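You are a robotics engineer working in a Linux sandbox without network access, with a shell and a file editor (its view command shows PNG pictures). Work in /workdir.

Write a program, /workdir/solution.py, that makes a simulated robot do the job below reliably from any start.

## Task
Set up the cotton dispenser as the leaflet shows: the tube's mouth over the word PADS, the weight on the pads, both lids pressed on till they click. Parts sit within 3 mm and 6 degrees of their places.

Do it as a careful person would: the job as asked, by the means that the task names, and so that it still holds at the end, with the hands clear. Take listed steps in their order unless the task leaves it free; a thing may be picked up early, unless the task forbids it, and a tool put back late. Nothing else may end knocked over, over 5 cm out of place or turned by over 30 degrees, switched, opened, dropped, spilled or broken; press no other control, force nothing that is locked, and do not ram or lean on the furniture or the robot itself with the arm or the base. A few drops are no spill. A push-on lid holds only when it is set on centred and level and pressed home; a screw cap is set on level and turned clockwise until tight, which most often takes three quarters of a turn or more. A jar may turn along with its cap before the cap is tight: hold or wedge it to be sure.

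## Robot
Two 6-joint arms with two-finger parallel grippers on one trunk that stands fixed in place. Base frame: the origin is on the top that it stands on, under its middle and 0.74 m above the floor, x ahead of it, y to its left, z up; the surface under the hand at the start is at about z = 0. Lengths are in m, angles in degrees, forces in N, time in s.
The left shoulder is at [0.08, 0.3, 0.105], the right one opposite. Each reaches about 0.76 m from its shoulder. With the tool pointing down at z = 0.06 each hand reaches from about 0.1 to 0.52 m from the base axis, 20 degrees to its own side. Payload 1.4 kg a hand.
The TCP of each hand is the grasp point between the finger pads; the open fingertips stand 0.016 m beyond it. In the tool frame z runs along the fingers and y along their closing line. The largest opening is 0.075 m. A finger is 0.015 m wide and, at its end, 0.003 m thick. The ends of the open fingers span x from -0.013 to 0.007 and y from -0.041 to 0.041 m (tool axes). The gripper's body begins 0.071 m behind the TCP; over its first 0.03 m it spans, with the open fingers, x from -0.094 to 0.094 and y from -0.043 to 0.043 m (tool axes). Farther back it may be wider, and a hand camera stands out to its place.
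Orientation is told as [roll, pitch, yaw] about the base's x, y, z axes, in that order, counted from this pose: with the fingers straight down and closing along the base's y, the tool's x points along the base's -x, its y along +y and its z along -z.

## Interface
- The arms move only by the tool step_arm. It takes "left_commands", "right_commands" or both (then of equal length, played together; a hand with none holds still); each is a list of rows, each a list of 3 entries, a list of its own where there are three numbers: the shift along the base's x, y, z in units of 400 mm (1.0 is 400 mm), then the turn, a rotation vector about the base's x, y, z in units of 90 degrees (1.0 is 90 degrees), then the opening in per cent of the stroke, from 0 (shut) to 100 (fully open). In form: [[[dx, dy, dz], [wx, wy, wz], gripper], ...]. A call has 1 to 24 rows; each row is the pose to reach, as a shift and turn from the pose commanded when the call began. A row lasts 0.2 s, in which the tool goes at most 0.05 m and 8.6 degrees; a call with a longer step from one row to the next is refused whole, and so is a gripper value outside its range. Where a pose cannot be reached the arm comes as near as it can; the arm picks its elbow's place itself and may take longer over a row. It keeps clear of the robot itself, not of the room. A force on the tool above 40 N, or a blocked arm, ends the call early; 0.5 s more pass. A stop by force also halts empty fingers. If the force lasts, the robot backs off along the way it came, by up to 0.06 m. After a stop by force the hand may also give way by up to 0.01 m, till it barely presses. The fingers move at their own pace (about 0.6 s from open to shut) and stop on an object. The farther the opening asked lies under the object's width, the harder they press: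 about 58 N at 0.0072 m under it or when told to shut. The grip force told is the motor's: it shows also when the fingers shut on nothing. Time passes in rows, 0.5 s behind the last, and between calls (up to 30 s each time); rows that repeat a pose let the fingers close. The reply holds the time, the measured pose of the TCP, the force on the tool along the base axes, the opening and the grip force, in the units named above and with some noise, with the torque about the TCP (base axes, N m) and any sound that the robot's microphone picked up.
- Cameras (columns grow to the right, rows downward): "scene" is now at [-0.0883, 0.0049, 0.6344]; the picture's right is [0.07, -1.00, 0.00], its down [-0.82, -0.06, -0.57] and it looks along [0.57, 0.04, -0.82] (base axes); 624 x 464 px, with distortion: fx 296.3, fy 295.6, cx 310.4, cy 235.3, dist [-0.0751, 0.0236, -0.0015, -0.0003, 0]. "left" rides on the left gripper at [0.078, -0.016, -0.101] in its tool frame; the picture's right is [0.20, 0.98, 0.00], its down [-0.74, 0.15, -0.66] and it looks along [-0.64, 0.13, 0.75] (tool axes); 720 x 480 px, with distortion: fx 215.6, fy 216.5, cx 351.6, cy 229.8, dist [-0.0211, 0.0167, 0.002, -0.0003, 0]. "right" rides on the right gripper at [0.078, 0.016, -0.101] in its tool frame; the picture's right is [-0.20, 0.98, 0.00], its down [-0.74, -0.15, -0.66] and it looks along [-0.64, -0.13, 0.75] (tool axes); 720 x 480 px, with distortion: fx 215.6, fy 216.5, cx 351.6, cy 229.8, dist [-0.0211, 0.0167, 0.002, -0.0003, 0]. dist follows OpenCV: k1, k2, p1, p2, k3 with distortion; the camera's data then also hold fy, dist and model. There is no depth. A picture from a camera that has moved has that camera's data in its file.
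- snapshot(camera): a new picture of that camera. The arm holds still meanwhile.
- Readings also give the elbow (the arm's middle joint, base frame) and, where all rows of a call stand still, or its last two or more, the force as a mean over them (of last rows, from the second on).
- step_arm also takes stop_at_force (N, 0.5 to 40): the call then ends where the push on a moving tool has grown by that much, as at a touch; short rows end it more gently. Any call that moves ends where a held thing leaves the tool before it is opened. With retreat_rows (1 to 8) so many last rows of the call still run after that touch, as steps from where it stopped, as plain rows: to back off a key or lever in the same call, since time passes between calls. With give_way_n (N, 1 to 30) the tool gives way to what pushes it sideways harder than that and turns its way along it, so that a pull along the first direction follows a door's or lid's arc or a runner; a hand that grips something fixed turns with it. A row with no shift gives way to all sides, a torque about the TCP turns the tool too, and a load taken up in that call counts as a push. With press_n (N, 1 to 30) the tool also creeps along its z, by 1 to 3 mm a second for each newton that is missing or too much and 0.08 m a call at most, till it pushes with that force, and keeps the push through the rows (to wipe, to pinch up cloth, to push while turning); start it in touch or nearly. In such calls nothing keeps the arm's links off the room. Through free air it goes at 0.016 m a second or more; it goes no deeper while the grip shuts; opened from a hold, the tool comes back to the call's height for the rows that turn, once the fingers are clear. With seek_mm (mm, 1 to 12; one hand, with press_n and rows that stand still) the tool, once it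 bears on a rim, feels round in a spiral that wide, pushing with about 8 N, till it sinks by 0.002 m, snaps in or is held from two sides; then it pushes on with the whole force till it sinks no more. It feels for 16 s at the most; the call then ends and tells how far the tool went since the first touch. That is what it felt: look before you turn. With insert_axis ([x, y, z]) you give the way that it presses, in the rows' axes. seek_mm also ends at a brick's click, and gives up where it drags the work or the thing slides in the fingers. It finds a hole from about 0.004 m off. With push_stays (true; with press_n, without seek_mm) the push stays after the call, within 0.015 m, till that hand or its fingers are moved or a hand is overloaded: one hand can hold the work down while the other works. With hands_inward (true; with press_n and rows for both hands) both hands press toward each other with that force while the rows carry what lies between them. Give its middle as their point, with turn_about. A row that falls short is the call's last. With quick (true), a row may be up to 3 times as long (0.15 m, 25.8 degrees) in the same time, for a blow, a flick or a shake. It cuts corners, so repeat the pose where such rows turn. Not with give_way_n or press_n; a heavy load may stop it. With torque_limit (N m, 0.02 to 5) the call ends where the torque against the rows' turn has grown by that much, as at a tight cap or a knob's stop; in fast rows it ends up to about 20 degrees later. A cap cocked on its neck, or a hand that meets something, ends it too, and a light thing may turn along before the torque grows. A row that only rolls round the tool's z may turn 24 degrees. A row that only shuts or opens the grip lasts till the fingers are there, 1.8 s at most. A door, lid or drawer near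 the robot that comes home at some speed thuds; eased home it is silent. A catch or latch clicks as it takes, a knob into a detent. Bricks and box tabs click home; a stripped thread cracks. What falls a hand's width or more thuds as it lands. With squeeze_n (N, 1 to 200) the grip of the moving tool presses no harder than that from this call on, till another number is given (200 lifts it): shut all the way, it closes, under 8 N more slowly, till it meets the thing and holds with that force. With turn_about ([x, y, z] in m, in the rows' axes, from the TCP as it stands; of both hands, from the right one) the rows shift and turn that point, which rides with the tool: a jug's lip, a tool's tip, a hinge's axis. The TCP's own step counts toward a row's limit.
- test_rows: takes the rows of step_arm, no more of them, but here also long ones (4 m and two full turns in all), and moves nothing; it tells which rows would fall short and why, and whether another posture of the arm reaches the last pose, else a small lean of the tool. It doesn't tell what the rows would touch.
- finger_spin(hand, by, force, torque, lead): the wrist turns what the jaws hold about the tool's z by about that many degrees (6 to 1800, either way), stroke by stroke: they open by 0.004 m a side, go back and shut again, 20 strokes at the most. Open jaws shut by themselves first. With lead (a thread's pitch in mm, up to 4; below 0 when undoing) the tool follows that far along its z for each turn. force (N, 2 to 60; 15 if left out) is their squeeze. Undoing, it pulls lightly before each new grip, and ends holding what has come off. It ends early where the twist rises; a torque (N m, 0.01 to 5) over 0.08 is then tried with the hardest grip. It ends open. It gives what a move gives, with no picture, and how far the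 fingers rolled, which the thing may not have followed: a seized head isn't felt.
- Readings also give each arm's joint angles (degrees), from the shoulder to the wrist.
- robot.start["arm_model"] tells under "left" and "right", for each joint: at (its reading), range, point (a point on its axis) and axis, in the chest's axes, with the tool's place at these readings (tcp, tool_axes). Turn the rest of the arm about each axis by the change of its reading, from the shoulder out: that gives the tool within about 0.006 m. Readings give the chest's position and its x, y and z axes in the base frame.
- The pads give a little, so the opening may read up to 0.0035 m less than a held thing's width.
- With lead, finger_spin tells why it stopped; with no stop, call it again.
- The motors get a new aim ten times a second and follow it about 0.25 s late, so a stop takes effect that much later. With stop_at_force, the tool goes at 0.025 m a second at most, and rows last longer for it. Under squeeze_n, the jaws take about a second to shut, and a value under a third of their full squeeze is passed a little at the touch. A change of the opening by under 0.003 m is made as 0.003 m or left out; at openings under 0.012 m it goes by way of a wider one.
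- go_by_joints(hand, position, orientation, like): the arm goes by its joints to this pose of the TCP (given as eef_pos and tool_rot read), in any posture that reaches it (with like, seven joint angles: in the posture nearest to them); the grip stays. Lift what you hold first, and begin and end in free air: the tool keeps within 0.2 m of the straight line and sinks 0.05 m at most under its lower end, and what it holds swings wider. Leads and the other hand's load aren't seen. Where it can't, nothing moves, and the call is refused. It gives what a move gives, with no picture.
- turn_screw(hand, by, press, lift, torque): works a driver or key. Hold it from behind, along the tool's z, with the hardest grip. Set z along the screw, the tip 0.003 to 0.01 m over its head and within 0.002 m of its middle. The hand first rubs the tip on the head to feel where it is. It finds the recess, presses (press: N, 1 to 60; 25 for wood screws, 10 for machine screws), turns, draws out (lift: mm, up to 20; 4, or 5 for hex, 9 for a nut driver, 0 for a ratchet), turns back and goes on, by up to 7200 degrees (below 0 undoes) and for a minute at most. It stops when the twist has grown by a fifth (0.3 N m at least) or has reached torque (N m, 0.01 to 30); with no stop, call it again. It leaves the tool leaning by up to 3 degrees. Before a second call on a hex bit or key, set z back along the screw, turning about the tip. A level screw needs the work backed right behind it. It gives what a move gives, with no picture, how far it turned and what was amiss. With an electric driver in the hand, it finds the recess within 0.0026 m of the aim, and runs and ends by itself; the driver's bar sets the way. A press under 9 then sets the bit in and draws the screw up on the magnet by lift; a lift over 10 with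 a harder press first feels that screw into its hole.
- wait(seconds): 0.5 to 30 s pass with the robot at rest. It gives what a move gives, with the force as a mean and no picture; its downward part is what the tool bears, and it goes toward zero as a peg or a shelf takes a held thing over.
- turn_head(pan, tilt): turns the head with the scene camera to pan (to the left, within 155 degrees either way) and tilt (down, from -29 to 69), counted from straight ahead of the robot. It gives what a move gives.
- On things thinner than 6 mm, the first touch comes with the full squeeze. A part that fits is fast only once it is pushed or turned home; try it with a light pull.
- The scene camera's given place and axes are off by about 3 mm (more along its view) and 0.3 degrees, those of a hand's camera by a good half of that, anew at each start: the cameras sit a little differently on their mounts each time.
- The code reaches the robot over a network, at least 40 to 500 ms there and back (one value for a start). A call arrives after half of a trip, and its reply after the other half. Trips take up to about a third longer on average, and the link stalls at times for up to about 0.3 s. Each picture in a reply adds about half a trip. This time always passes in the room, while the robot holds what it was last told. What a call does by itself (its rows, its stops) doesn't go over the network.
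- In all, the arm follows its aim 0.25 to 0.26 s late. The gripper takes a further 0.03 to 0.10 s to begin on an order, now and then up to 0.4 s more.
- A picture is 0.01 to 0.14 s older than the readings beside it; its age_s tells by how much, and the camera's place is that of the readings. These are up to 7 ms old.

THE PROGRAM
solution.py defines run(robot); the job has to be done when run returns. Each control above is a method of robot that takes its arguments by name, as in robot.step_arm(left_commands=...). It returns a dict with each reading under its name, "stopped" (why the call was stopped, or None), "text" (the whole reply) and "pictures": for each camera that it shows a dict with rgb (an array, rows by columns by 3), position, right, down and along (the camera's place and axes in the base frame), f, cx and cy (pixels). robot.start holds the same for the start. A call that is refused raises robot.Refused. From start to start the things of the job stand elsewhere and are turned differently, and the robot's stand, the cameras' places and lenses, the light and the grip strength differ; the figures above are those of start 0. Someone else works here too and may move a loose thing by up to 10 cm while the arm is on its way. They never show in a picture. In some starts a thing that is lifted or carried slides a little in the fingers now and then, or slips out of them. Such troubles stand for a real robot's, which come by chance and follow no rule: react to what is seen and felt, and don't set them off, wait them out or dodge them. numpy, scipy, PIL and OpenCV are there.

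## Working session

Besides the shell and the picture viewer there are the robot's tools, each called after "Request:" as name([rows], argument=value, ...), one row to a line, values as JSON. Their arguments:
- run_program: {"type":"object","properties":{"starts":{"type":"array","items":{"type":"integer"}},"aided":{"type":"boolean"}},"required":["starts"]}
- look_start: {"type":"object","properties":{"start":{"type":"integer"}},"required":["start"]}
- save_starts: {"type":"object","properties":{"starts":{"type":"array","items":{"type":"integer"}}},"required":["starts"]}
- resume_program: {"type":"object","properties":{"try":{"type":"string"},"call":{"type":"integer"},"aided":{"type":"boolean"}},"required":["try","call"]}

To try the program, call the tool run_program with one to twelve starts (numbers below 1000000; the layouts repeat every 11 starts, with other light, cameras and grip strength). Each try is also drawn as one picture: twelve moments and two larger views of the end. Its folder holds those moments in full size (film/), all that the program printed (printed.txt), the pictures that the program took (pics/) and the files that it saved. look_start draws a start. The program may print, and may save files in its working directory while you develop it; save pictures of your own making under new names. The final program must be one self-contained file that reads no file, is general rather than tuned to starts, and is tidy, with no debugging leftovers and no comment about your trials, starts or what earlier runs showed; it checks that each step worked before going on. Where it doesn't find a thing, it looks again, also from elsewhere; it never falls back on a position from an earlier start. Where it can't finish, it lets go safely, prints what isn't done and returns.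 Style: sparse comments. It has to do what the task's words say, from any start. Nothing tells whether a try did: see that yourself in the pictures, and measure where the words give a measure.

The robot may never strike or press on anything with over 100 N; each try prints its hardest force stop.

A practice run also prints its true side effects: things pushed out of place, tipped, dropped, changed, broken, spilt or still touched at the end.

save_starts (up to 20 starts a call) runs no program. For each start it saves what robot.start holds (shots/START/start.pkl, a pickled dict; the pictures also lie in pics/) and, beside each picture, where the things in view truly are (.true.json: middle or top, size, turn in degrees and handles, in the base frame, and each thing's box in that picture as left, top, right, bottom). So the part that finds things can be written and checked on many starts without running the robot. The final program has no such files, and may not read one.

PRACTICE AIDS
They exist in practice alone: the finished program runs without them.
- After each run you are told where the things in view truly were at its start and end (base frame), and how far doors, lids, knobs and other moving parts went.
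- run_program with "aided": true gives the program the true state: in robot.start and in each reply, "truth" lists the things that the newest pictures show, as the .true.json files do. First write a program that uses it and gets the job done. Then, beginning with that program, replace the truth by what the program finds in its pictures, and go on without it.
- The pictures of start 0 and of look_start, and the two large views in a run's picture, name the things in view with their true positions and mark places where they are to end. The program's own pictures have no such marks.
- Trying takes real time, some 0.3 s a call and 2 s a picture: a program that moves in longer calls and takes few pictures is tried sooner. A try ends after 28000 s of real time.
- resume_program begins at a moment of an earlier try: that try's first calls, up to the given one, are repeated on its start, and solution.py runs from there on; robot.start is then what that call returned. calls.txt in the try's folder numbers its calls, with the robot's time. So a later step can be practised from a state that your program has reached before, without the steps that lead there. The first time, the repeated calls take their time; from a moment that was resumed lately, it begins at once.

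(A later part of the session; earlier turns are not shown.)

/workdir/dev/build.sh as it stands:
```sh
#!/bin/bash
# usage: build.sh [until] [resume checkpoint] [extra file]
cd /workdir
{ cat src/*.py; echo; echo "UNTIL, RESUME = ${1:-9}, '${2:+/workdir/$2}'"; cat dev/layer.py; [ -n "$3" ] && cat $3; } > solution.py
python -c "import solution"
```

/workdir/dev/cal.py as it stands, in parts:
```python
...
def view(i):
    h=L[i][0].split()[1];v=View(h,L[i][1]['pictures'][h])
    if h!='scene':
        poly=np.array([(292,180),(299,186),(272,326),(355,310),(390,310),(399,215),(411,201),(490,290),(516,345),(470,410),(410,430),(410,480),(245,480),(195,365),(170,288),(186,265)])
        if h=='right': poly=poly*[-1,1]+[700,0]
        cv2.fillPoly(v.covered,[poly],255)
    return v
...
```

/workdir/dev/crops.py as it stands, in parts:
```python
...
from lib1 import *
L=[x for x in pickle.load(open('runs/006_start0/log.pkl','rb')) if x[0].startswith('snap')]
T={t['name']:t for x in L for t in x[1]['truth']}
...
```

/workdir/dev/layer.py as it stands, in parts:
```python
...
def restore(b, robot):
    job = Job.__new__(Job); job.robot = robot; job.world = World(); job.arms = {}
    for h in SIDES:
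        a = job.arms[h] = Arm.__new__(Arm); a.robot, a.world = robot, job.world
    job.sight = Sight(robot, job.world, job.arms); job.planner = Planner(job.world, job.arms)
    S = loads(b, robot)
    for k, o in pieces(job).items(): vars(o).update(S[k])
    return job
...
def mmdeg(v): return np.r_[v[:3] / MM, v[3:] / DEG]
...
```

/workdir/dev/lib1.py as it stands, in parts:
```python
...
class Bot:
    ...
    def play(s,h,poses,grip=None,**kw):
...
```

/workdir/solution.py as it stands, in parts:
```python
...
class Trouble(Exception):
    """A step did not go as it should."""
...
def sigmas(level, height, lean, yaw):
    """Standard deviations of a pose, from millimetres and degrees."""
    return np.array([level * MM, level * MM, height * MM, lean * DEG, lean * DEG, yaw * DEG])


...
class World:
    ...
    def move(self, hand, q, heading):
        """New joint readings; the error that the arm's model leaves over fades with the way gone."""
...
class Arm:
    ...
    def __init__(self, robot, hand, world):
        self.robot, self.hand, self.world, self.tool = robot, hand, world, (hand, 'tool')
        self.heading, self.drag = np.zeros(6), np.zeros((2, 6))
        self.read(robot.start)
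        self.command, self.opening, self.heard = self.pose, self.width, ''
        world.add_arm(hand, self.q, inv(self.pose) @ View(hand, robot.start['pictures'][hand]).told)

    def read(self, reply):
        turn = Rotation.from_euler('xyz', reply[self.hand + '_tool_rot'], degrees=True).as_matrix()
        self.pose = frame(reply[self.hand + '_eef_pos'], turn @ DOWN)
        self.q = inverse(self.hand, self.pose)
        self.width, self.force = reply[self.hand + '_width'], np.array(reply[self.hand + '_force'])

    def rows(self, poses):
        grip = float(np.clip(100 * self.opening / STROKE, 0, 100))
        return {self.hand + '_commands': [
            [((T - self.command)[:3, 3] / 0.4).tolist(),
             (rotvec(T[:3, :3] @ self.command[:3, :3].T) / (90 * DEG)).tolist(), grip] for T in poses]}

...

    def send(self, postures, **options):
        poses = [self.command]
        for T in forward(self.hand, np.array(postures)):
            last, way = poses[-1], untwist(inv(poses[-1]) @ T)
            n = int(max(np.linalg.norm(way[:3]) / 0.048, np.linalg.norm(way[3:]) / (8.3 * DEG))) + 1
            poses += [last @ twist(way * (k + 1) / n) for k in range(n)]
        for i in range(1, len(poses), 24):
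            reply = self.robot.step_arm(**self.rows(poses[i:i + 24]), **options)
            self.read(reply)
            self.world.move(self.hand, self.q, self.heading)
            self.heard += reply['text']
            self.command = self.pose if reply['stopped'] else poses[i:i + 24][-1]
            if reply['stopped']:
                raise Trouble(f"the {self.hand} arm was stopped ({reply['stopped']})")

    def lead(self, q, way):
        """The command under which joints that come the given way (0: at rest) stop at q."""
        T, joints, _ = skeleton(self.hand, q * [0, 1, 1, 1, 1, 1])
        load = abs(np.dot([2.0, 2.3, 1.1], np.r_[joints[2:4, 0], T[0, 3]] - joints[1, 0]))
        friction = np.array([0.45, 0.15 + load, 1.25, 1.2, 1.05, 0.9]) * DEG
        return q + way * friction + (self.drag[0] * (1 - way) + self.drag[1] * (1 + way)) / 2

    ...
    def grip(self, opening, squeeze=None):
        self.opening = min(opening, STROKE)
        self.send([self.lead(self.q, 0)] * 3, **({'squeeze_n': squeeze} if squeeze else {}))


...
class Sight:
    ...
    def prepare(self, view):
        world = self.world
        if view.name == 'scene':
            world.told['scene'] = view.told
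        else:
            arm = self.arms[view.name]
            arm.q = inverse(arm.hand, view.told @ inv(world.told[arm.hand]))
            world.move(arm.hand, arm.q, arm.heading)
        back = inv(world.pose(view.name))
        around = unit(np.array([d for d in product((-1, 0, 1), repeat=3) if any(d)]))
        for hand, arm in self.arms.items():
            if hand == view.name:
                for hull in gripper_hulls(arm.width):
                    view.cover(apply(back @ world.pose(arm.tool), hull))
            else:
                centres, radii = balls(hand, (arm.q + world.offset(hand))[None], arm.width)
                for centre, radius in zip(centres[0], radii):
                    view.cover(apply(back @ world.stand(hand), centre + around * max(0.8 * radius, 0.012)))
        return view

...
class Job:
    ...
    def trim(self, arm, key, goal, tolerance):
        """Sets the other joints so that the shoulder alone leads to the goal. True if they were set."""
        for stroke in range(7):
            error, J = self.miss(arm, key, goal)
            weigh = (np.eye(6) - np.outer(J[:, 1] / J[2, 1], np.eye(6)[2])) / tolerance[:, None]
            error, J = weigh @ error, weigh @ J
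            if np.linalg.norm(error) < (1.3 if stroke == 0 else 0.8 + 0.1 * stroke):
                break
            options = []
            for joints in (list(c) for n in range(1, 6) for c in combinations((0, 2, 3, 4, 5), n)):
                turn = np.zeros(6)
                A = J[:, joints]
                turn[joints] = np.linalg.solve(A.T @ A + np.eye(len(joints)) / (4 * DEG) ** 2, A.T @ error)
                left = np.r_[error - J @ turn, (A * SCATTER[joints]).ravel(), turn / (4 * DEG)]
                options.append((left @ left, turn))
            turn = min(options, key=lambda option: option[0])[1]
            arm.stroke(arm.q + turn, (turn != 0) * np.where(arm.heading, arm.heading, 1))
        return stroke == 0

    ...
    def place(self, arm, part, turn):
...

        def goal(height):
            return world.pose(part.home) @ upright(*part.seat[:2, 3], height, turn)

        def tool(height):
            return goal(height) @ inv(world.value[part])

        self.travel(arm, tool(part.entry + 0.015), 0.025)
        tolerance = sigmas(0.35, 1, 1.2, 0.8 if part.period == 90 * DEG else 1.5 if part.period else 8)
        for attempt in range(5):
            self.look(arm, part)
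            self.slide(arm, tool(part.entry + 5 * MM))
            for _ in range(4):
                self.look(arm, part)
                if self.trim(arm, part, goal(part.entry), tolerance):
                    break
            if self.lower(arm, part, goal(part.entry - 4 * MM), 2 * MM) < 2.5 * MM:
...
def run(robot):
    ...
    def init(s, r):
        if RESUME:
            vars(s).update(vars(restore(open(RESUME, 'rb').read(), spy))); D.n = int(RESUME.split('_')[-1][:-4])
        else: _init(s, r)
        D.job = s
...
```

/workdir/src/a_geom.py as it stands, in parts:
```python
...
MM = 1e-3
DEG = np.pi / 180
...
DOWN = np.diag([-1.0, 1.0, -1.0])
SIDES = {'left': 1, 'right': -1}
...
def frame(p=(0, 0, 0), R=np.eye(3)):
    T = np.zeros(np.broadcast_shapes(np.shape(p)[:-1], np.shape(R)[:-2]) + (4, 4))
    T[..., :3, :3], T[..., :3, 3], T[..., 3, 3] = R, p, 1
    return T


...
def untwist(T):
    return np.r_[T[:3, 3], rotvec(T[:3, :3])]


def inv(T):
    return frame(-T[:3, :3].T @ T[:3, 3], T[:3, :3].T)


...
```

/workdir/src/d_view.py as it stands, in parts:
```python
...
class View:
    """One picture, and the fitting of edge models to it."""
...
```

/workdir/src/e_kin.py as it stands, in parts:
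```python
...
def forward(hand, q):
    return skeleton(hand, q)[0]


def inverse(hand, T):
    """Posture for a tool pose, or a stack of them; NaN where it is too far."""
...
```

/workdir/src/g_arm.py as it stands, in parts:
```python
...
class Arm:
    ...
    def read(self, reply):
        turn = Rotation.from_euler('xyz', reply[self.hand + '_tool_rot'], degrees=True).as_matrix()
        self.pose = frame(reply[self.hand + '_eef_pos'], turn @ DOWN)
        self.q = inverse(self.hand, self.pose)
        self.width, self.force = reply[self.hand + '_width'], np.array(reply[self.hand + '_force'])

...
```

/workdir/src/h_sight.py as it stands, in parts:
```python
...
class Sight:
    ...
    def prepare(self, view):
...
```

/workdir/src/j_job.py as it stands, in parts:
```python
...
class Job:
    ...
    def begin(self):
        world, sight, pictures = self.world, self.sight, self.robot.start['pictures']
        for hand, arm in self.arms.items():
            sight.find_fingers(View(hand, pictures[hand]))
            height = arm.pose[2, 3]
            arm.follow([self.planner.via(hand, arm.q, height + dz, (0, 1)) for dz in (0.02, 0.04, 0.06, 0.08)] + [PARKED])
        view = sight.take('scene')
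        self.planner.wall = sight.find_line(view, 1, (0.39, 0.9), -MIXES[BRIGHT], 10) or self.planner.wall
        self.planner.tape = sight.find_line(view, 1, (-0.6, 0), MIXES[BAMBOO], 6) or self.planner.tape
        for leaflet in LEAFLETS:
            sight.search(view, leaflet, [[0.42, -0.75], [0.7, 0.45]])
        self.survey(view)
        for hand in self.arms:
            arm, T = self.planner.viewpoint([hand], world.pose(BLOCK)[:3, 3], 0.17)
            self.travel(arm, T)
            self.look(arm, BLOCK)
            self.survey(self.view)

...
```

```bash
cd /workdir && cat runs/010_start0/out.txt
```

```text
[0 0] fingers left [0.92] [-0.39  0.2  -4.07 -0.13  0.1   0.01]
[1 6]    follow left to [ -0. -40.  15. -59.   0.   0.] miss [-0.24  0.17 -0.16  0.58  0.13  0.24] mm [-0. -1. -2.] F [0.2 1.8 0.5]
[1 6] fingers right [0.95] [1.78 0.94 2.78 0.04 0.14 0.1 ]
[2 11]    follow right to [ -0. -40.  15. -59.  -0.   0.] miss [-0.37  0.41 -0.34  0.83 -0.35  0.24] mm [ 0.6 -3.  -2.7] F [0.  1.1 2.2]
[3 11]     cands [(0.85, 578, 118), (0.83, 567, 107), (0.61, 578, 130), (0.55, 567, 6)]
[3 11]     obs scene leaflet True q0.83 s1 n144 d [-9.3  0.5  2.6 -0.4  0.  -0.9] 
[3 11]   search scene leaflet True 0.7s 
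[3 11]     cands [(0.45, 566, -638), (0.45, 566, -638), (0.22, 589, -660), (0.2, 544, -604)]
[3 11]     obs scene leaflet True q0.80 s0 n57 d [ 1.1  0.4  0.2  0.4 -0.6 -0.1] 
[3 11]   search scene leaflet True 0.6s 
[3 11]     cands [(0.74, 357, 120), (0.74, 363, 116), (0.45, 385, 160), (0.45, 385, 160)]
[3 11]     obs scene block True q0.84 s1 n246 d [-2.1 -3.4  0.4  0.   0.   4.7] err [0.2 2.2 0. ] -0.3
[3 11]   search scene block True 8.1s err [0.2 2.2 0. ] -0.3
[3 11]     cands [(0.71, 515, -257), (0.67, 515, -257), (0.27, 472, -238), (0.25, 425, -335)]
[3 11]     obs scene toner True q0.69 s1 n86 d [-4.4  1.1 -2.   0.1 -0.  -0. ] err [-0.8  0.  -0. ] 124.0
[3 11]     obs scene toner True q0.64 s0 n109 d [ 0.8 -0.3 -1.   0.  -0.   5.1] err [-0.6 -0.4 -0. ] -2.8
[3 11]   search scene toner True 4.7s err [-0.6 -0.4 -0. ] -2.8
[3 11]     cands [(0.67, 422, -296), (0.18, 235, -327), (0.17, 501, -323), (0.14, 135, 357)]
[3 11]     obs scene bud sheaf True q0.68 s0 n50 d [ 2.9 -0.9  0.1 -0.  -0.   0. ] err [-1.   0.7 -0.5] 0.0
[3 11]   search scene bud sheaf True 0.5s err [-1.   0.7 -0.5] 0.0
[3 11]     cands [(0.54, 165, 352), (0.54, 159, 348), (0.42, 205, -194), (0.31, 263, 378)]
[3 11]     obs scene round lid True q0.52 s0 n104 d [-5.4 -1.3 -0.8 -0.1 -0.   0. ] err [ 1.8  4.5 -0. ] 0.0
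[3 11]   search scene round lid True 0.8s err [ 1.8  4.5 -0. ] 0.0
[3 11]     cands [(0.69, 205, -194), (0.68, 205, -194), (0.42, 263, 379), (0.42, 260, 375)]
[3 11]     obs scene square lid True q0.58 s1 n94 d [ 3.5 -2.1 -2.3  0.1 -0.   1. ] err [-0.4  0.2 -0. ] 0.0
[3 11]   search scene square lid True 3.0s err [-0.4  0.2 -0. ] 0.0
[3 11]     cands [(0.86, 238, 352), (0.45, 538, -151), (0.32, 335, 293), (0.29, 373, 331)]
[3 11]     obs scene pad stack True q0.84 s0 n81 d [-2.3 -0.3 -0.6 -0.   0.   0. ] err [ 2.   4.9 -0. ] -0.0
[3 11]   search scene pad stack True 0.5s err [ 2.   4.9 -0. ] -0.0
[3 11]     cands [(0.67, 325, 286), (0.66, 325, 290), (0.15, 373, -317), (0.14, 359, -323)]
[3 11]     obs scene tube True q0.68 s1 n162 d [-0.4  1.9  0.5  0.1  0.1  6.1] err [1.1 3.  0. ] 0.1
[3 11]   search scene tube True 4.8s err [1.1 3.  0. ] 0.1
[3 11]     cands [(0.38, 503, -147), (0.38, 499, -147), (0.37, 398, -317), (0.33, 398, -321)]
[3 11]     obs scene jar True q0.36 s1 n100 d [-3.5 -1.9 -0.4  0.  -0.  11.5] err [ 0.2 -0.8 -0. ] -1.8
[3 11]   search scene jar True 2.8s err [ 0.2 -0.8 -0. ] -1.8
[3 11]     cands [(0.67, 168, 187), (0.35, 472, 520), (0.35, 655, -302), (0.32, 63, -115)]
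[3 11]     obs scene weight True q0.49 s0 n61 d [ 0.2 -0.1 -0.8 -0.  -0.   0. ] err [ 0.1  3.7 -0.5] -0.0
[3 11]   search scene weight True 0.5s err [ 0.1  3.7 -0.5] -0.0
[6 44]    follow left to [-32.  12.  -9. -12.   0.   2.] miss [ 0.12 -0.02  0.35 -0.13 -0.13 -0.02] mm [-0.4  0.6 -1.4] F [ 0.2 -0.1 -1.1]
[7 44]     obs left block True q0.87 s1 n235 q0.87 s1 n235 d [ 3.4  3.8  1.   1.4 -0.2 -1. ] err [1.3 1.9 0. ] -0.2
[10 50]    follow left to [  0. -40.  15. -60.  -0.  -0.] miss [ 0.03 -0.06  0.43 -0.07 -0.03 -0.04] mm [ 0.5  0.1 -2.7] F [ 0.4 -0.7 -1.9]
[12 54]    follow right to [ 56.  -5.  16. -51.  -3.  -3.] miss [ 0.16 -0.01  0.57 -0.13 -0.25 -0.32] mm [-1.3 -0.9 -3.3] F [-0.7 -1.2 -1.4]
[13 54]     obs right block True q0.85 s2 n216 q0.85 s2 n216 d [-3.9 17.1 17.3  3.1 -0.7  0.3] err [0.9 1.8 0.1] -0.2
[13 54] == install tube real 65s
[13 54] == pick tube real 65s
[16 60]    follow right to [ -0. -40.  14. -60.   1.   0.] miss [-0.43  0.47 -0.54  0.27  0.73  0.09] mm [ 1.3 -0.1  0.8] F [ 0.1 -0.7  0.6]
[18 65]    follow left to [ -3.  -4.   9. -15.  12.  45.] miss [-0.01 -0.17  0.19 -0.19 -0.04 -0.38] mm [-0.3  0.  -0.1] F [ 0.3  0.2 -0.4]
[19 65]     obs left block None  d [0. 0. 0. 0. 0. 0.] err [0.9 1.8 0.1] -0.2
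[19 65]     obs left tube True q0.74 s4 n162 q0.74 s4 n162 d [-3.  -0.7 -2.9  0.8  0.2 -0.1] err [ 1.1  2.4 -0. ] -0.1
[20 69]    follow left to [ -5.  -4.  20. -25.  13.  46.] miss [-0.17  0.29  0.43 -0.26 -0.01  0.16] mm [-0.7 -0.8 -3.1] F [ 0.2  0.6 -1.2]
[21 69]     obs left block None  d [0. 0. 0. 0. 0. 0.] err [1.  1.3 0.1] -0.2
[21 69]     obs left tube True q0.82 s0 n162 q0.82 s0 n162 d [-0.1 -0.   0.2  0.1  0.1  0.2] err [ 1.1  2.4 -0. ] 0.0
[22 72]    stroke [0 0 0 0 1 1] by [0.   0.   0.   0.   0.54 0.37] miss [ 0.03 -0.1   0.07 -0.12  0.    0.2 ]
[22 72]   trim [ 0.42  1.42 -2.26 -0.01 -0.88  0.1 ] -> [-0.22  0.01 -2.4  -0.44 -0.62 -0.57]
[23 74]    bow 0.44 push 0 moved [ 0.12  0.36 -0.01  0.03 -0.05 -0.14] F [-0.1  0.3 -1.3]
[23 74]   lower rest [0.07 0.51 0.37 0.4  0.47 0.55]
[24 75]    grip (0, 30) width 53.2 18.3
[25 78]    follow left to [ -5.  -3.   8. -14.  14.  47.] miss [-0.11  0.23 -0.09  0.37  0.05  0.11] mm [-1.  -0.3 -0.6] F [-1.2  0.7 -1.6]
[25 78] == place tube real 86s
[27 84]    follow left to [-23.  15. -10. -18.  -5. -30.] miss [ 0.19  0.43 -0.01 -0.05  0.16  0.2 ] mm [ 1.1  1.2 -2.4] F [-2.3  0.9 -3.6]
[28 84]     obs left block True q0.75 s0 n235 q0.75 s0 n235 d [-0.3 -0.1 -0.4 -0.   0.  -0.3] err [1.  1.3 0.1] -0.3
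[28 84]     obs left tube True q0.64 s2 n142 q0.65 s0 n141 d [ 0.6 -0.   0.6  0.1 -0.2 -0.2] err [0.6 0.7 1. ] 0.1
[29 87]    follow left to [-23.  15.  -8. -20.  -6. -31.] miss [-0.13  0.43 -0.24  0.15  0.22  0.3 ] mm [ 0.3 -0.5 -1.4] F [-0.6 -0.4 -1.8]
[30 87]     obs left block True q0.76 s8 n235 q0.76 s0 n235 d [ 0.7  1.  -0.1 -0.   0.   0.1] err [0.9 1.4 0.1] -0.2
[30 87]     obs left tube True q0.66 s0 n142 q0.66 s0 n142 d [ 0.   0.   0.1 -0.  -0.   0.1] err [0.6 1.3 0.7] 0.1
[31 90]    stroke [ 0  0  0  0  0 -1] by [ 0.    0.    0.    0.    0.   -0.65] miss [-0.04 -0.1   0.13 -0.03 -0.08  0.22]
[32 92]    stroke [ 0  0  0  0  0 -1] by [ 0.    0.    0.    0.    0.   -0.81] miss [-0.04  0.1  -0.14  0.1   0.06  0.07]
[33 94]    stroke [ 0  0  0  0  0 -1] by [ 0.    0.    0.    0.    0.   -0.02] miss [-0.04 -0.    0.01  0.01 -0.01 -0.05]
[34 96]    stroke [ 0  0  0  0  0 -1] by [ 0.    0.    0.    0.    0.   -0.17] miss [-0.07 -0.04  0.05 -0.06  0.06  0.05]
[35 98]    stroke [ 0  0  0  0  0 -1] by [ 0.    0.    0.    0.    0.   -0.11] miss [-0.11 -0.01 -0.01  0.01  0.02  0.22]
[36 100]    stroke [ 0  0  0  0  0 -1] by [ 0.   0.   0.   0.   0.  -0.6] miss [ 0.01  0.02 -0.04  0.05 -0.09 -0.19]
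[37 102]    stroke [ 0  0  0  0  0 -1] by [ 0.    0.    0.    0.    0.   -0.07] miss [ 0.05 -0.    0.    0.   -0.01  0.02]
[37 102]   trim [ 0.88  0.18 -3.64 -0.59 -0.8  -0.31] -> [-0.08 -0.04 -3.91 -0.91 -0.46  1.96]
[38 102]     obs left block True q0.75 s2 n235 q0.75 s0 n235 d [-0.5 -0.3  0.  -0.   0.  -0. ] err [0.9 1.4 0.1] -0.2
[38 102]     obs left tube True q0.66 s0 n142 q0.66 s0 n142 d [-0. -0.  0. -0.  0.  0.] err [0.2 1.  0.8] -0.1
[39 105]    stroke [ 0  0  0  0  0 -1] by [0.   0.   0.   0.   0.   1.26] miss [-0.01 -0.06  0.05  0.01 -0.06 -0.3 ]
[40 107]    stroke [ 0  0  0  0  0 -1] by [ 0.    0.    0.    0.    0.   -0.03] miss [-0.05  0.03 -0.04  0.05 -0.05  0.18]
[41 109]    stroke [ 0  0  0  0  0 -1] by [ 0.    0.    0.    0.    0.   -0.61] miss [-0.01 -0.02  0.04 -0.05  0.02 -0.06]
[42 111]    stroke [ 0  0  0  0  0 -1] by [0.   0.   0.   0.   0.   0.17] miss [-0.06 -0.02  0.02 -0.03  0.05  0.08]
[43 113]    stroke [ 0  0  0  0 -1 -1] by [0.   0.   0.   0.   0.16 0.42] miss [-0.06  0.11 -0.14  0.15 -0.14 -0.18]
[44 115]    stroke [ 0  0  0  0 -1  0] by [0.   0.   0.   0.   0.18 0.  ] miss [ 0.   -0.01 -0.01 -0.01  0.04 -0.  ]
[44 115]   trim [-1.26 -0.86 -3.77 -0.94 -0.33  1.88] -> [ 0.03 -0.23 -3.93 -1.03 -0.53  1.13]
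[45 115]     obs left block True q0.76 s2 n235 q0.76 s0 n235 d [-0.2 -0.5  0.  -0.   0.  -0. ] err [0.9 1.4 0.1] -0.3
[45 115]     obs left tube True q0.68 s0 n142 q0.68 s0 n142 d [ 0. -0.  0. -0. -0.  0.] err [0.  1.2 0.9] -0.2
[46 118]    stroke [ 0  0  0  0 -1 -1] by [ 0.    0.    0.    0.   -0.17  0.71] miss [ 0.01 -0.05  0.03  0.04  0.04  0.17]
[47 120]    stroke [ 0  0  0  0 -1 -1] by [ 0.    0.    0.    0.   -0.17 -0.71] miss [ 0.01  0.03 -0.04  0.05 -0.12  0.02]
[48 122]    stroke [ 0  0  0  0  0 -1] by [ 0.    0.    0.    0.    0.   -0.41] miss [ 0.09 -0.03  0.03 -0.01 -0.02 -0.06]
[49 124]    stroke [ 0  0  0  0  0 -1] by [0.   0.   0.   0.   0.   0.34] miss [-0.01 -0.05  0.08 -0.07  0.07 -0.03]
[50 126]    stroke [ 0  0  0  0  0 -1] by [0.   0.   0.   0.   0.   0.21] miss [ 0.   -0.    0.   -0.01  0.02 -0.11]
[51 128]    stroke [ 0  0  0  0  0 -1] by [0.  0.  0.  0.  0.  0.2] miss [ 0.01  0.02 -0.02  0.02 -0.    0.17]
[52 130]    stroke [ 0  0  0  0  0 -1] by [ 0.    0.    0.    0.    0.   -0.13] miss [-0.    0.   -0.    0.01 -0.02  0.04]
[52 130]   trim [-1.   -1.26 -3.81 -1.08 -0.37  0.98] -> [ 0.36 -0.16 -3.8  -0.69 -0.62  0.58]
[53 130]     obs left block True q0.76 s2 n235 q0.76 s0 n235 d [ 0.4  0.4 -0.   0.  -0.   0. ] err [0.9 1.4 0.1] -0.2
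[53 130]     obs left tube True q0.67 s0 n142 q0.67 s0 n142 d [ 0. -0.  0. -0. -0.  0.] err [0.2 1.1 1. ] 0.3
[53 130]   trim [ 0.07  0.28 -3.91 -0.67 -0.62  0.49] -> [ 0.07  0.28 -3.91 -0.67 -0.62  0.49]
[54 133]    bow 1.34 push 0 moved [-0.03  1.22  0.04  0.02  0.07 -0.02] F [ 2.8 -1.3 -0.7]
[54 133]   lower rest [-1.06  0.31  0.35  0.97  1.18 -0.52]
[55 136]    follow left to [-23.  14.  -3. -24.  -6. -31.] miss [-0.25 -0.12 -0.03  0.21  0.25 -0.01] mm [-1.  -0.4  0.8] F [ 0.7 -1.7  1.9]
[55 136]   lower rest [-0.72  0.24  0.89  0.28 -0.11 -0.42]
[56 136]     obs left block True q0.71 s2 n235 q0.70 s0 n235 d [ 0.6  0.7 -0.2  0.  -0.1 -0. ] err [0.9 1.4 0.1] -0.2
[56 136]     obs left tube True q0.65 s0 n140 q0.65 s0 n140 d [-0. -0.  0. -0.  0.  0.] err [0.9 0.9 1. ] -0.6
[57 138]    grip (0.062,) width 62.1 0.0
[58 141]    follow left to [-23.  16. -14. -14.  -6. -31.] miss [ 0.13 -0.04  0.05  0.   -0.03 -0.12] mm [0.1 0.8 0. ] F [ 1.1 -0.8  0.6]
[59 141]     obs left block True q0.71 s0 n235 q0.71 s0 n235 d [-0.2  0.4 -0.1  0.1  0.  -0.1] err [0.9 1.4 0.1] -0.2
[59 141]     obs left tube True q0.59 s2 n160 q0.59 s1 n160 d [-0.3  0.   1.3  0.2 -0.3 -0.1] err [0.9 1.  1.2] -0.8
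[59 141] == true in block [-61.4  -0.7  59. ] yaw 0.0 est in home [-61.34  -0.63  15.11   0.18   0.26  -0.52]
[59 141] == install pad stack real 164s
[59 141] == pick pad stack real 164s
[62 148]    follow left to [ 11. -29.  40. -28.  10.  24.] miss [-0.04 -0.08  0.21 -0.16  0.02 -0.19] mm [-0.2  0.  -0.7] F [-0.3 -0.8 -0.5]
[63 148]     obs left block None  d [0. 0. 0. 0. 0. 0.] err [0.9 1.4 0.1] -0.2
[63 148]     obs left pad stack True q0.83 s1 n81 q0.83 s1 n81 d [-2.   0.3 -0.   0.3  0.2  0. ] err [ 1.4  3.6 -0. ] 0.0
[64 151]    follow left to [ 11. -29.  48. -36.  11.  24.] miss [ 0.38  0.06 -0.25 -0.02 -0.42 -0.2 ] mm [1.  0.3 1. ] F [ 1.3  2.2 -0.1]
[65 151]     obs left block None  d [0. 0. 0. 0. 0. 0.] err [0.7 1.1 0.1] -0.2
[65 151]     obs left pad stack True q0.77 s2 n80 q0.78 s1 n80 d [ 0.1 -0.8  0.5  0.1 -0.1  0. ] err [1.5 3.3 0. ] 0.0
[65 151]   trim [ 0.26 -0.53 -6.35  0.85 -2.11 -0.08] -> [ 0.26 -0.53 -6.35  0.85 -2.11 -0.08]
[66 154]    bow 2.09 push 0 moved [ 0.31  1.67  0.04  0.01 -0.21 -0.29] F [ 1.3 -0.2 -1.1]
[66 154]   lower rest [-0.43  1.02  0.86 -0.88  1.62  0.05]
[67 156]    grip (0, 20) width 54.1 0.0
[67 156] TROUBLE pick the fingers did not close on the pad stack
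[67 156] TROUBLE install the fingers did not close on the pad stack
[67 156] END real 176s
```

View /workdir/runs/010_start0/film.png

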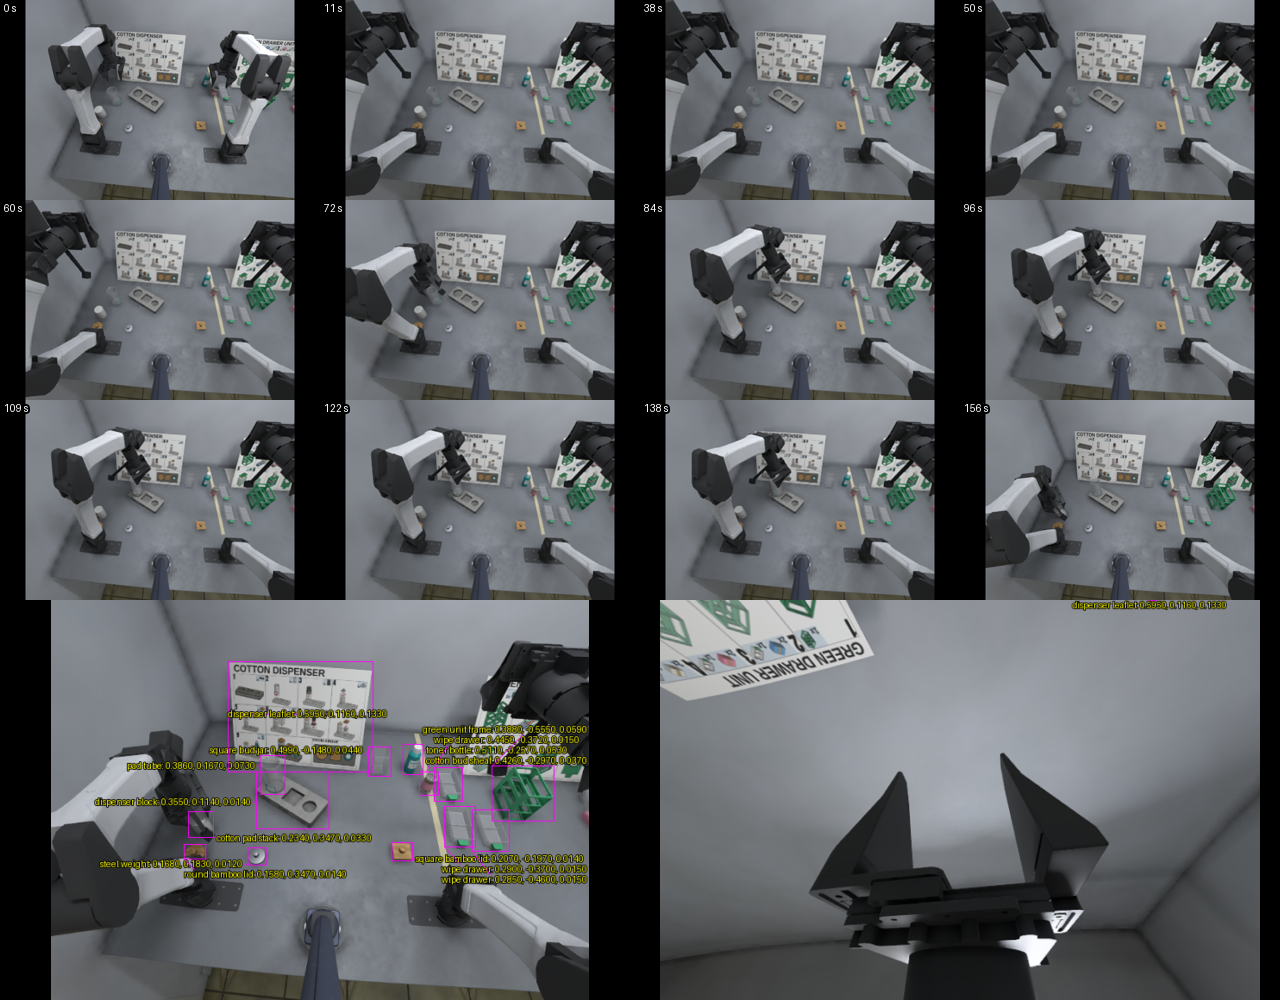

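```bash
cd /workdir && cat > dev/rb.py <<'EOF'
exec(open('/workdir/dev/base.py').read())
UNTIL,RESUME=9,''
exec(open('/workdir/dev/layer.py').read())
def recs(run): return pickle.load(open(glob.glob(f'/workdir/runs/{run}*/log.pkl')[0],'rb'))
def view_of(r):
    p=dict(r['pic']);p['rgb']=cv2.imdecode(p['rgb'],1);return View(r['cam'],p)
def job_at(r):
    j=restore(r['state'],None)
    for a in j.arms.values(): a.can_reach=lambda q:True
    return j
EOF
cat > dev/b1.py <<'EOF'
exec(open('dev/rb.py').read())
R=recs(sys.argv[1])
for r in R:
    if r['kind']=='pic' and r['cam']!='scene':
        j=job_at(r);a=j.arms[r['cam']];v=view_of(r);q=a.q.copy();j.sight.prepare(v)
        print(r['n'],r['cam'],(a.q-q)/DEG,mmdeg(untwist(inv(a.pose)@forward(a.hand,a.q))),r['pic'].get('age_s'),a.heading)
print({k:v for k,v in R[0]['rep'].items() if k!='text'})
print({k:v for k,v in r.get('pic',[x for x in R if x['kind']=='pic'][-1]['pic']).items() if k!='rgb'})
EOF
python dev/b1.py 010
```

```text
7 left [ 0.    0.07 -0.09  0.01  0.08 -0.  ] [-0.34  0.23  0.05 -0.08 -0.01  0.  ] 0.093 [-1.  1. -1.  1.  1.  1.]
13 right [-0.06  0.26 -0.32  0.01  0.09  0.07] [-1.32 -0.09  0.52 -0.05 -0.04 -0.03] 0.101 [ 1.  1.  1.  1. -1. -1.]
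19 left [-0.04  0.09  0.04 -0.02 -0.04  0.14] [ 0.37 -0.35  0.48 -0.04  0.11 -0.08] 0.114 [-1.  1. -1.  1.  1.  1.]
21 left [-0.11  0.12 -0.07  0.01  0.01  0.18] [ 0.17 -0.7   0.1  -0.01  0.03 -0.06] 0.102 [-1.  1.  1. -1.  1.  1.]
28 left [ 0.02  0.    0.07 -0.12  0.04  0.01] [-0.01  0.31  0.33 -0.06 -0.02 -0.02] 0.101 [ 1.  1.  1. -1. -1. -1.]
30 left [ 0.07  0.11 -0.11 -0.    0.08  0.01] [-0.07  0.8   0.16 -0.08  0.04 -0.08] 0.115 [ 1. -1.  1. -1. -1. -1.]
38 left [ 0.09 -0.01  0.06 -0.12  0.03 -0.05] [ 0.17  0.73  0.19 -0.08 -0.04 -0.03] 0.088 [ 1. -1.  1. -1. -1. -1.]
45 left [ 0.06 -0.01  0.06 -0.14  0.1   0.03] [ 0.09  0.73  0.18 -0.15 -0.02 -0.08] 0.094 [ 1. -1.  1. -1. -1. -1.]
53 left [ 0.02  0.08 -0.13  0.    0.04  0.07] [-0.33  0.43 -0.05 -0.06 -0.02 -0.09] 0.091 [ 1. -1.  1. -1. -1. -1.]
56 left [ 0.1   0.06 -0.03 -0.09 -0.01 -0.11] [-0.09  0.87  0.21 -0.05 -0.06  0.01] 0.105 [ 1. -1.  1. -1. -1.  1.]
59 left [-0.02 -0.01 -0.   -0.09  0.02 -0.03] [-0.35  0.19  0.01 -0.06 -0.07  0.06] 0.096 [ 1.  1. -1.  1. -1.  1.]
63 left [-0.1   0.05  0.09  0.02  0.03  0.16] [ 0.65 -0.17  0.4  -0.06  0.13 -0.04] 0.091 [-1. -1.  1. -1.  1.  1.]
65 left [-0.18  0.09 -0.01  0.    0.08  0.22] [ 0.17 -0.47  0.12 -0.04  0.04 -0.04] 0.088 [-1. -1.  1. -1.  1.  1.]
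{'stopped': None, 'time_s': 5.5, 'left_eef_pos': [0.3424, 0.299, 0.3984], 'left_tool_rot': [-2.3, -84.4, 2.2], 'left_force': [0.2, 1.8, 0.5], 'left_wrist_torque': [-0.03, 0.08, -0.03], 'left_width': 0.075, 'left_grip_force': 0.0, 'left_joint angles': [0.2, -39.9, 0.0, 104.9, 30.6, 90.1, 0.2], 'left_elbow': [-0.0891, 0.3009, 0.308], 'right_eef_pos': [0.3989, -0.2933, 0.1222], 'right_tool_rot': [1.0, -0.1, -0.4], 'right_force': [-0.9, 0.2, 0.1], 'right_wrist_torque': [-0.01, 0.01, 0.0], 'right_width': 0.075, 'right_grip_force': 0.1, 'right_joint angles': [0.5, 24.8, 0.0, 74.8, 80.2, 89.0, 0.9], 'right_elbow': [0.191, -0.2989, 0.3451], "left joints allow a turn about the tool's z of": [120.0, -120.0], 'chest position': [0.0001, -0.0001, 0.105], 'chest axes': [[1.0, 0.0, 0.0], [0.0, 1.0, 0.0], [0.0, 0.0, 1.0]], 'head pan, tilt': [3.9, 55.2]}
{'position': array([0.16, 0.27, 0.14]), 'right': array([-0.74,  0.67, -0.03]), 'down': array([0.3 , 0.37, 0.88]), 'along': array([ 0.6 ,  0.64, -0.48]), 'f': 215.6, 'cx': 351.6, 'cy': 229.8, 'fy': 216.5, 'dist': array([-0.02,  0.02,  0.  , -0.  ,  0.  ]), 'model': 'radial', 'age_s': 0.088}
```

```bash
cd /workdir && cat > dev/b2.py <<'EOF'
exec(open('dev/rb.py').read())
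LG=pickle.load(open('runs/006_start0/log.pkl','rb'))
for h in SIDES:
    A=[];B=[];RR=[];Q=[]
    for k,l in enumerate(LG):
        if l[0]=='step':last=l[1]
        elif l[0].startswith('snap '+h):
            p=l[1]['pictures'][h];T=frame(last[h+'_eef_pos'],Rotation.from_euler('xyz',last[h+'_tool_rot'],degrees=True).as_matrix()@DOWN)
            C=frame(p['position'],np.c_[p['right'],p['down'],p['along']]);M=inv(T)@C
            A.append(np.c_[T[:3,:3],np.eye(3)]);B.append((C-T)[:3,3]);RR.append(M);Q.append(inverse(h,T))
    A=np.vstack(A);B=np.hstack(B)
    for n in (3,6):
        x=np.linalg.lstsq(A[:,:n],B,rcond=None)[0];print(h,x/MM,np.std(B-A[:,:n]@x)/MM)
    for M,q in list(zip(RR,Q))[::3]: print(mmdeg(untwist(M@inv(RR[0])))[3:],M[:3,3]/MM,(q/DEG).round())
print(repr(p['position'].tolist()),p['right'].tolist())
EOF
python dev/b2.py
```

```text
left [  77.18  -16.32 -100.93] 0.26387971972549773
left [  77.62  -16.1  -101.08    0.52   -0.38    0.02] 0.1483288560741376
[-0.  0.  0.] [  77.5   -16.7  -100.68] [ 17. -25.  11. -45.   2.   1.]
[-0.15 -0.09  0.01] [  77.14  -15.98 -100.92] [-41.   5. -14. -13.   1.  -1.]
[-0.    0.04 -0.01] [  76.87  -16.32 -101.28] [-33.  12.  -7. -20.   5.  23.]
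[-0.11  0.02  0.02] [  76.85  -15.76 -101.06] [-33.  18.  -1. -25.  -1.  -1.]
[-0.05  0.    0.1 ] [  77.24  -15.88 -101.03] [-34.  21.   5. -31.  -4. -37.]
[-0.01  0.02  0.08] [  77.19  -16.43 -100.7 ] [-36. -12.  44. -70.   8.  12.]
[-0.08  0.01  0.06] [  76.92  -16.06 -101.  ] [-33.  -6.  13. -32.   1.   1.]
[-0.11  0.02 -0.13] [  77.23  -16.59 -100.65] [-44.  -7.  10. -28.  21.  35.]
[-0.07  0.02  0.04] [  76.94  -16.2  -100.9 ] [-32.  -6.  13. -31.  -1.  -1.]
[0.01 0.1  0.08] [  77.61  -16.66 -100.95] [ -6.  -6.  14. -20.  16.  55.]
[-0.02  0.09  0.01] [  77.2   -16.68 -101.25] [ 15. -18.  20. -13.  -1.  -1.]
[-0.1   0.07  0.08] [  77.54  -16.91 -101.16] [ 36. -24.  37.  -8.  -1.  20.]
[-0.09 -0.05  0.07] [  77.04  -15.9  -101.44] [-47. -16.  30. -13.  -1.   1.]
[-0.01 -0.03  0.07] [  76.95  -16.01 -101.13] [-47. -16.  30. -15.   1.   1.]
right [  77.28   16.48 -101.91] 0.27609613368087593
right [  77.64   16.08 -101.09   -0.36    0.32    0.92] 0.1948355620240924
[-0.  0. -0.] [  76.96   16.44 -101.92] [  0. -28.  13. -44.   0.  -1.]
[0.04 0.07 0.05] [  76.93   16.61 -101.38] [ 50.  -7.  24. -63.  -3.  -2.]
[-0.1   0.12  0.01] [  76.91   16.27 -101.55] [ 53.  41. -48. -22.  12.  24.]
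[-0.02  0.03  0.02] [  77.21   16.56 -101.8 ] [ 55.  45. -43. -25.  -0.  -0.]
[-0.    0.05  0.03] [  77.68   16.42 -102.24] [ 56.  48. -41. -25. -13. -38.]
[-0.02  0.11  0.06] [  77.05   16.45 -101.87] [ 53.  24.   7. -67.   7.  10.]
[-0.06  0.05  0.  ] [  77.15   16.39 -101.78] [ 54.  17.  -6. -48.   1.   1.]
[-0.02  0.07  0.02] [  76.46   16.6  -101.5 ] [ 44.  17.  -9. -47.  29.  29.]
[-0.03  0.04 -0.  ] [  77.1    16.47 -101.47] [ 55.  17.  -6. -48.  -1.  -1.]
[-0.01  0.06  0.03] [  77.49   16.38 -101.78] [ 18.  37. -36. -21.   9.  29.]
[-0.02  0.01  0.03] [  77.47   16.47 -102.  ] [ 19.   9.  21. -65.  -1.  -1.]
[-0.01 -0.06  0.08] [  77.9    16.23 -102.18] [  8.  26. -17. -34. -12. -24.]
[0.03 0.03 0.05] [  77.98   16.51 -102.07] [  1.  20.  -8. -23.  -1.  -1.]
[-0.    0.03  0.03] [  77.72   16.71 -102.08] [ 35. -10.  37. -28.  -0.  -1.]
[0.01 0.06 0.03] [  77.73   16.71 -102.27] [ 35. -12.  27. -16.  -1.  -1.]
[0.1313, -0.2287, 0.2178] [-0.3906, 0.9204, -0.014]
```

```bash
cd /workdir && cat > dev/ed.py <<'EOF'
def sub(name,*pairs):
    import glob
    p=glob.glob(f'/workdir/src/{name}*.py')[0] if '/' not in name else '/workdir/'+name
    s=open(p).read()
    for a,b in zip(pairs[::2],pairs[1::2]):
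        assert s.count(a)==1,(p,s.count(a),a)
        s=s.replace(a,b)
    open(p,'w').write(s)
EOF
python - <<'EOF'
exec(open('/workdir/dev/ed.py').read())
sub('g_',"self.heading, self.drag = np.zeros(6), np.zeros((2, 6))","self.heading, self.drag, self.bias = np.zeros(6), np.zeros((2, 6)), np.zeros(3)",
"frame(reply[self.hand + '_eef_pos'], turn @ DOWN)","frame(reply[self.hand + '_eef_pos'] + self.bias, turn @ DOWN)",
"""    def rows(self, poses):""","""    def sync(self, pose):
        \"\"\"Takes over the pose that comes with a picture; the plain readings are a little off it.\"\"\"
        self.bias += 0.7 * (pose - self.pose)[:3, 3]
        self.pose, self.q = pose, inverse(self.hand, pose)
        self.world.move(self.hand, self.q, self.heading)

    def rows(self, poses):""",
"""    def send(self, postures, **options):""","""    def play(self, poses, **options):
        reply = self.robot.step_arm(**self.rows(poses), **options)
        self.read(reply)
        self.world.move(self.hand, self.q, self.heading)
        self.heard += reply['text']
        self.command = self.pose if reply['stopped'] else poses[-1]
        if reply['stopped']:
            raise Trouble(f"the {self.hand} arm was stopped ({reply['stopped']})")

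    def send(self, postures):""",
"""            reply = self.robot.step_arm(**self.rows(poses[i:i + 24]), **options)
            self.read(reply)
            self.world.move(self.hand, self.q, self.heading)
            self.heard += reply['text']
            self.command = self.pose if reply['stopped'] else poses[i:i + 24][-1]
            if reply['stopped']:
                raise Trouble(f"the {self.hand} arm was stopped ({reply['stopped']})")
""","""            self.play(poses[i:i + 24])
""",
"""        self.send([self.lead(self.q, 0)] * 3, **({'squeeze_n': squeeze} if squeeze else {}))
""","""        for _ in range(6):
            before = self.width
            self.play([self.command] * 2, **({'squeeze_n': squeeze} if squeeze else {}))
            if abs(self.width - before) < 0.4 * MM or abs(self.width - self.opening) < MM:
                break
""")
sub('h_',"""            arm = self.arms[view.name]
            arm.q = inverse(arm.hand, view.told @ inv(world.told[arm.hand]))
            world.move(arm.hand, arm.q, arm.heading)
""","""            self.arms[view.name].sync(view.told @ inv(world.told[view.name]))
""")
sub('j_',"if np.linalg.norm(error) < (1.3 if stroke == 0 else 0.8 + 0.1 * stroke):","if max(np.hypot(*error[:2]), np.hypot(*error[3:5]), abs(error[5])) < (0.7 + 0.1 * stroke if stroke else 1.2):",
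"sigmas(0.35, 1, 1.2, 0.8 if","sigmas(0.35, 1, 1.6, 0.9 if")
EOF
dev/build.sh 9 runs/010_start0/ck_59.pkl; sed -i 's/D.n = int(RESUME/[vars(a).setdefault("bias", np.zeros(3)) for a in s.arms.values()]; D.n = int(RESUME/' solution.py; sed -n '55,62p' runs/010_start0/calls.txt
```

```text
55 136.0 s step_arm
56 136.4 s snapshot
57 138.3 s step_arm
58 141.1 s step_arm
59 141.5 s snapshot
60 142.4 s test_rows
61 142.8 s test_rows
62 148.3 s step_arm
```

Request:
resume_program(try="runs/010_start0", call=59, aided=true)

```text
start 0: the program ran to its end; ended at 258 s after 87 calls; force stops 0; side effects: none; picture: runs/011_start0/film.png
truly, at the start (base frame, m): dispenser block middle [0.355, 0.114, 0.014], turned -121.0 degrees; pad tube middle [0.324, 0.285, 0.059], turned -24.0 degrees; cotton pad stack middle [0.234, 0.347, 0.033], turned -112.0 degrees; steel weight middle [0.168, 0.183, 0.012], turned -74.0 degrees; square bud jar middle [0.499, -0.148, 0.044], turned -88.0 degrees; cotton bud sheaf middle [0.426, -0.297, 0.037], turned -82.0 degrees; toner bottle middle [0.511, -0.257, 0.053], turned -64.0 degrees; round bamboo lid middle [0.158, 0.347, 0.014], turned -84.0 degrees; square bamboo lid middle [0.207, -0.197, 0.014], turned -89.0 degrees; wipe drawer middle [0.445, -0.372, 0.015], turned -89.0 degrees; wipe drawer middle [0.29, -0.37, 0.015], turned -92.0 degrees; wipe drawer middle [0.285, -0.46, 0.015], turned -88.0 degrees; dispenser leaflet middle [0.595, 0.116, 0.133], turned -93.0 degrees; green unit frame middle [0.388, -0.555, 0.059], turned -90.0 degrees; drawer unit leaflet middle [0.599, -0.645, 0.133], turned -90.0 degrees
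truly, at the end (base frame, m): dispenser block middle [0.355, 0.114, 0.014], turned -121.0 degrees; pad tube middle [0.386, 0.167, 0.073], turned -121.0 degrees; cotton pad stack middle [0.387, 0.165, 0.065], turned -174.0 degrees; steel weight middle [0.385, 0.166, 0.109], turned -84.0 degrees; square bud jar middle [0.499, -0.148, 0.044], turned -88.0 degrees; cotton bud sheaf middle [0.426, -0.297, 0.037], turned -82.0 degrees; toner bottle middle [0.511, -0.257, 0.053], turned -64.0 degrees; round bamboo lid middle [0.158, 0.347, 0.014], turned -84.0 degrees; square bamboo lid middle [0.207, -0.197, 0.014], turned -89.0 degrees; dispenser leaflet middle [0.595, 0.116, 0.133], turned -93.0 degrees; wipe drawer middle [0.29, -0.37, 0.015], turned -92.0 degrees; wipe drawer middle [0.445, -0.372, 0.015], turned -89.0 degrees; wipe drawer middle [0.285, -0.46, 0.015], turned -88.0 degrees; green unit frame middle [0.388, -0.555, 0.059], turned -90.0 degrees
Not done: no arm can bring the round lid to its place
```

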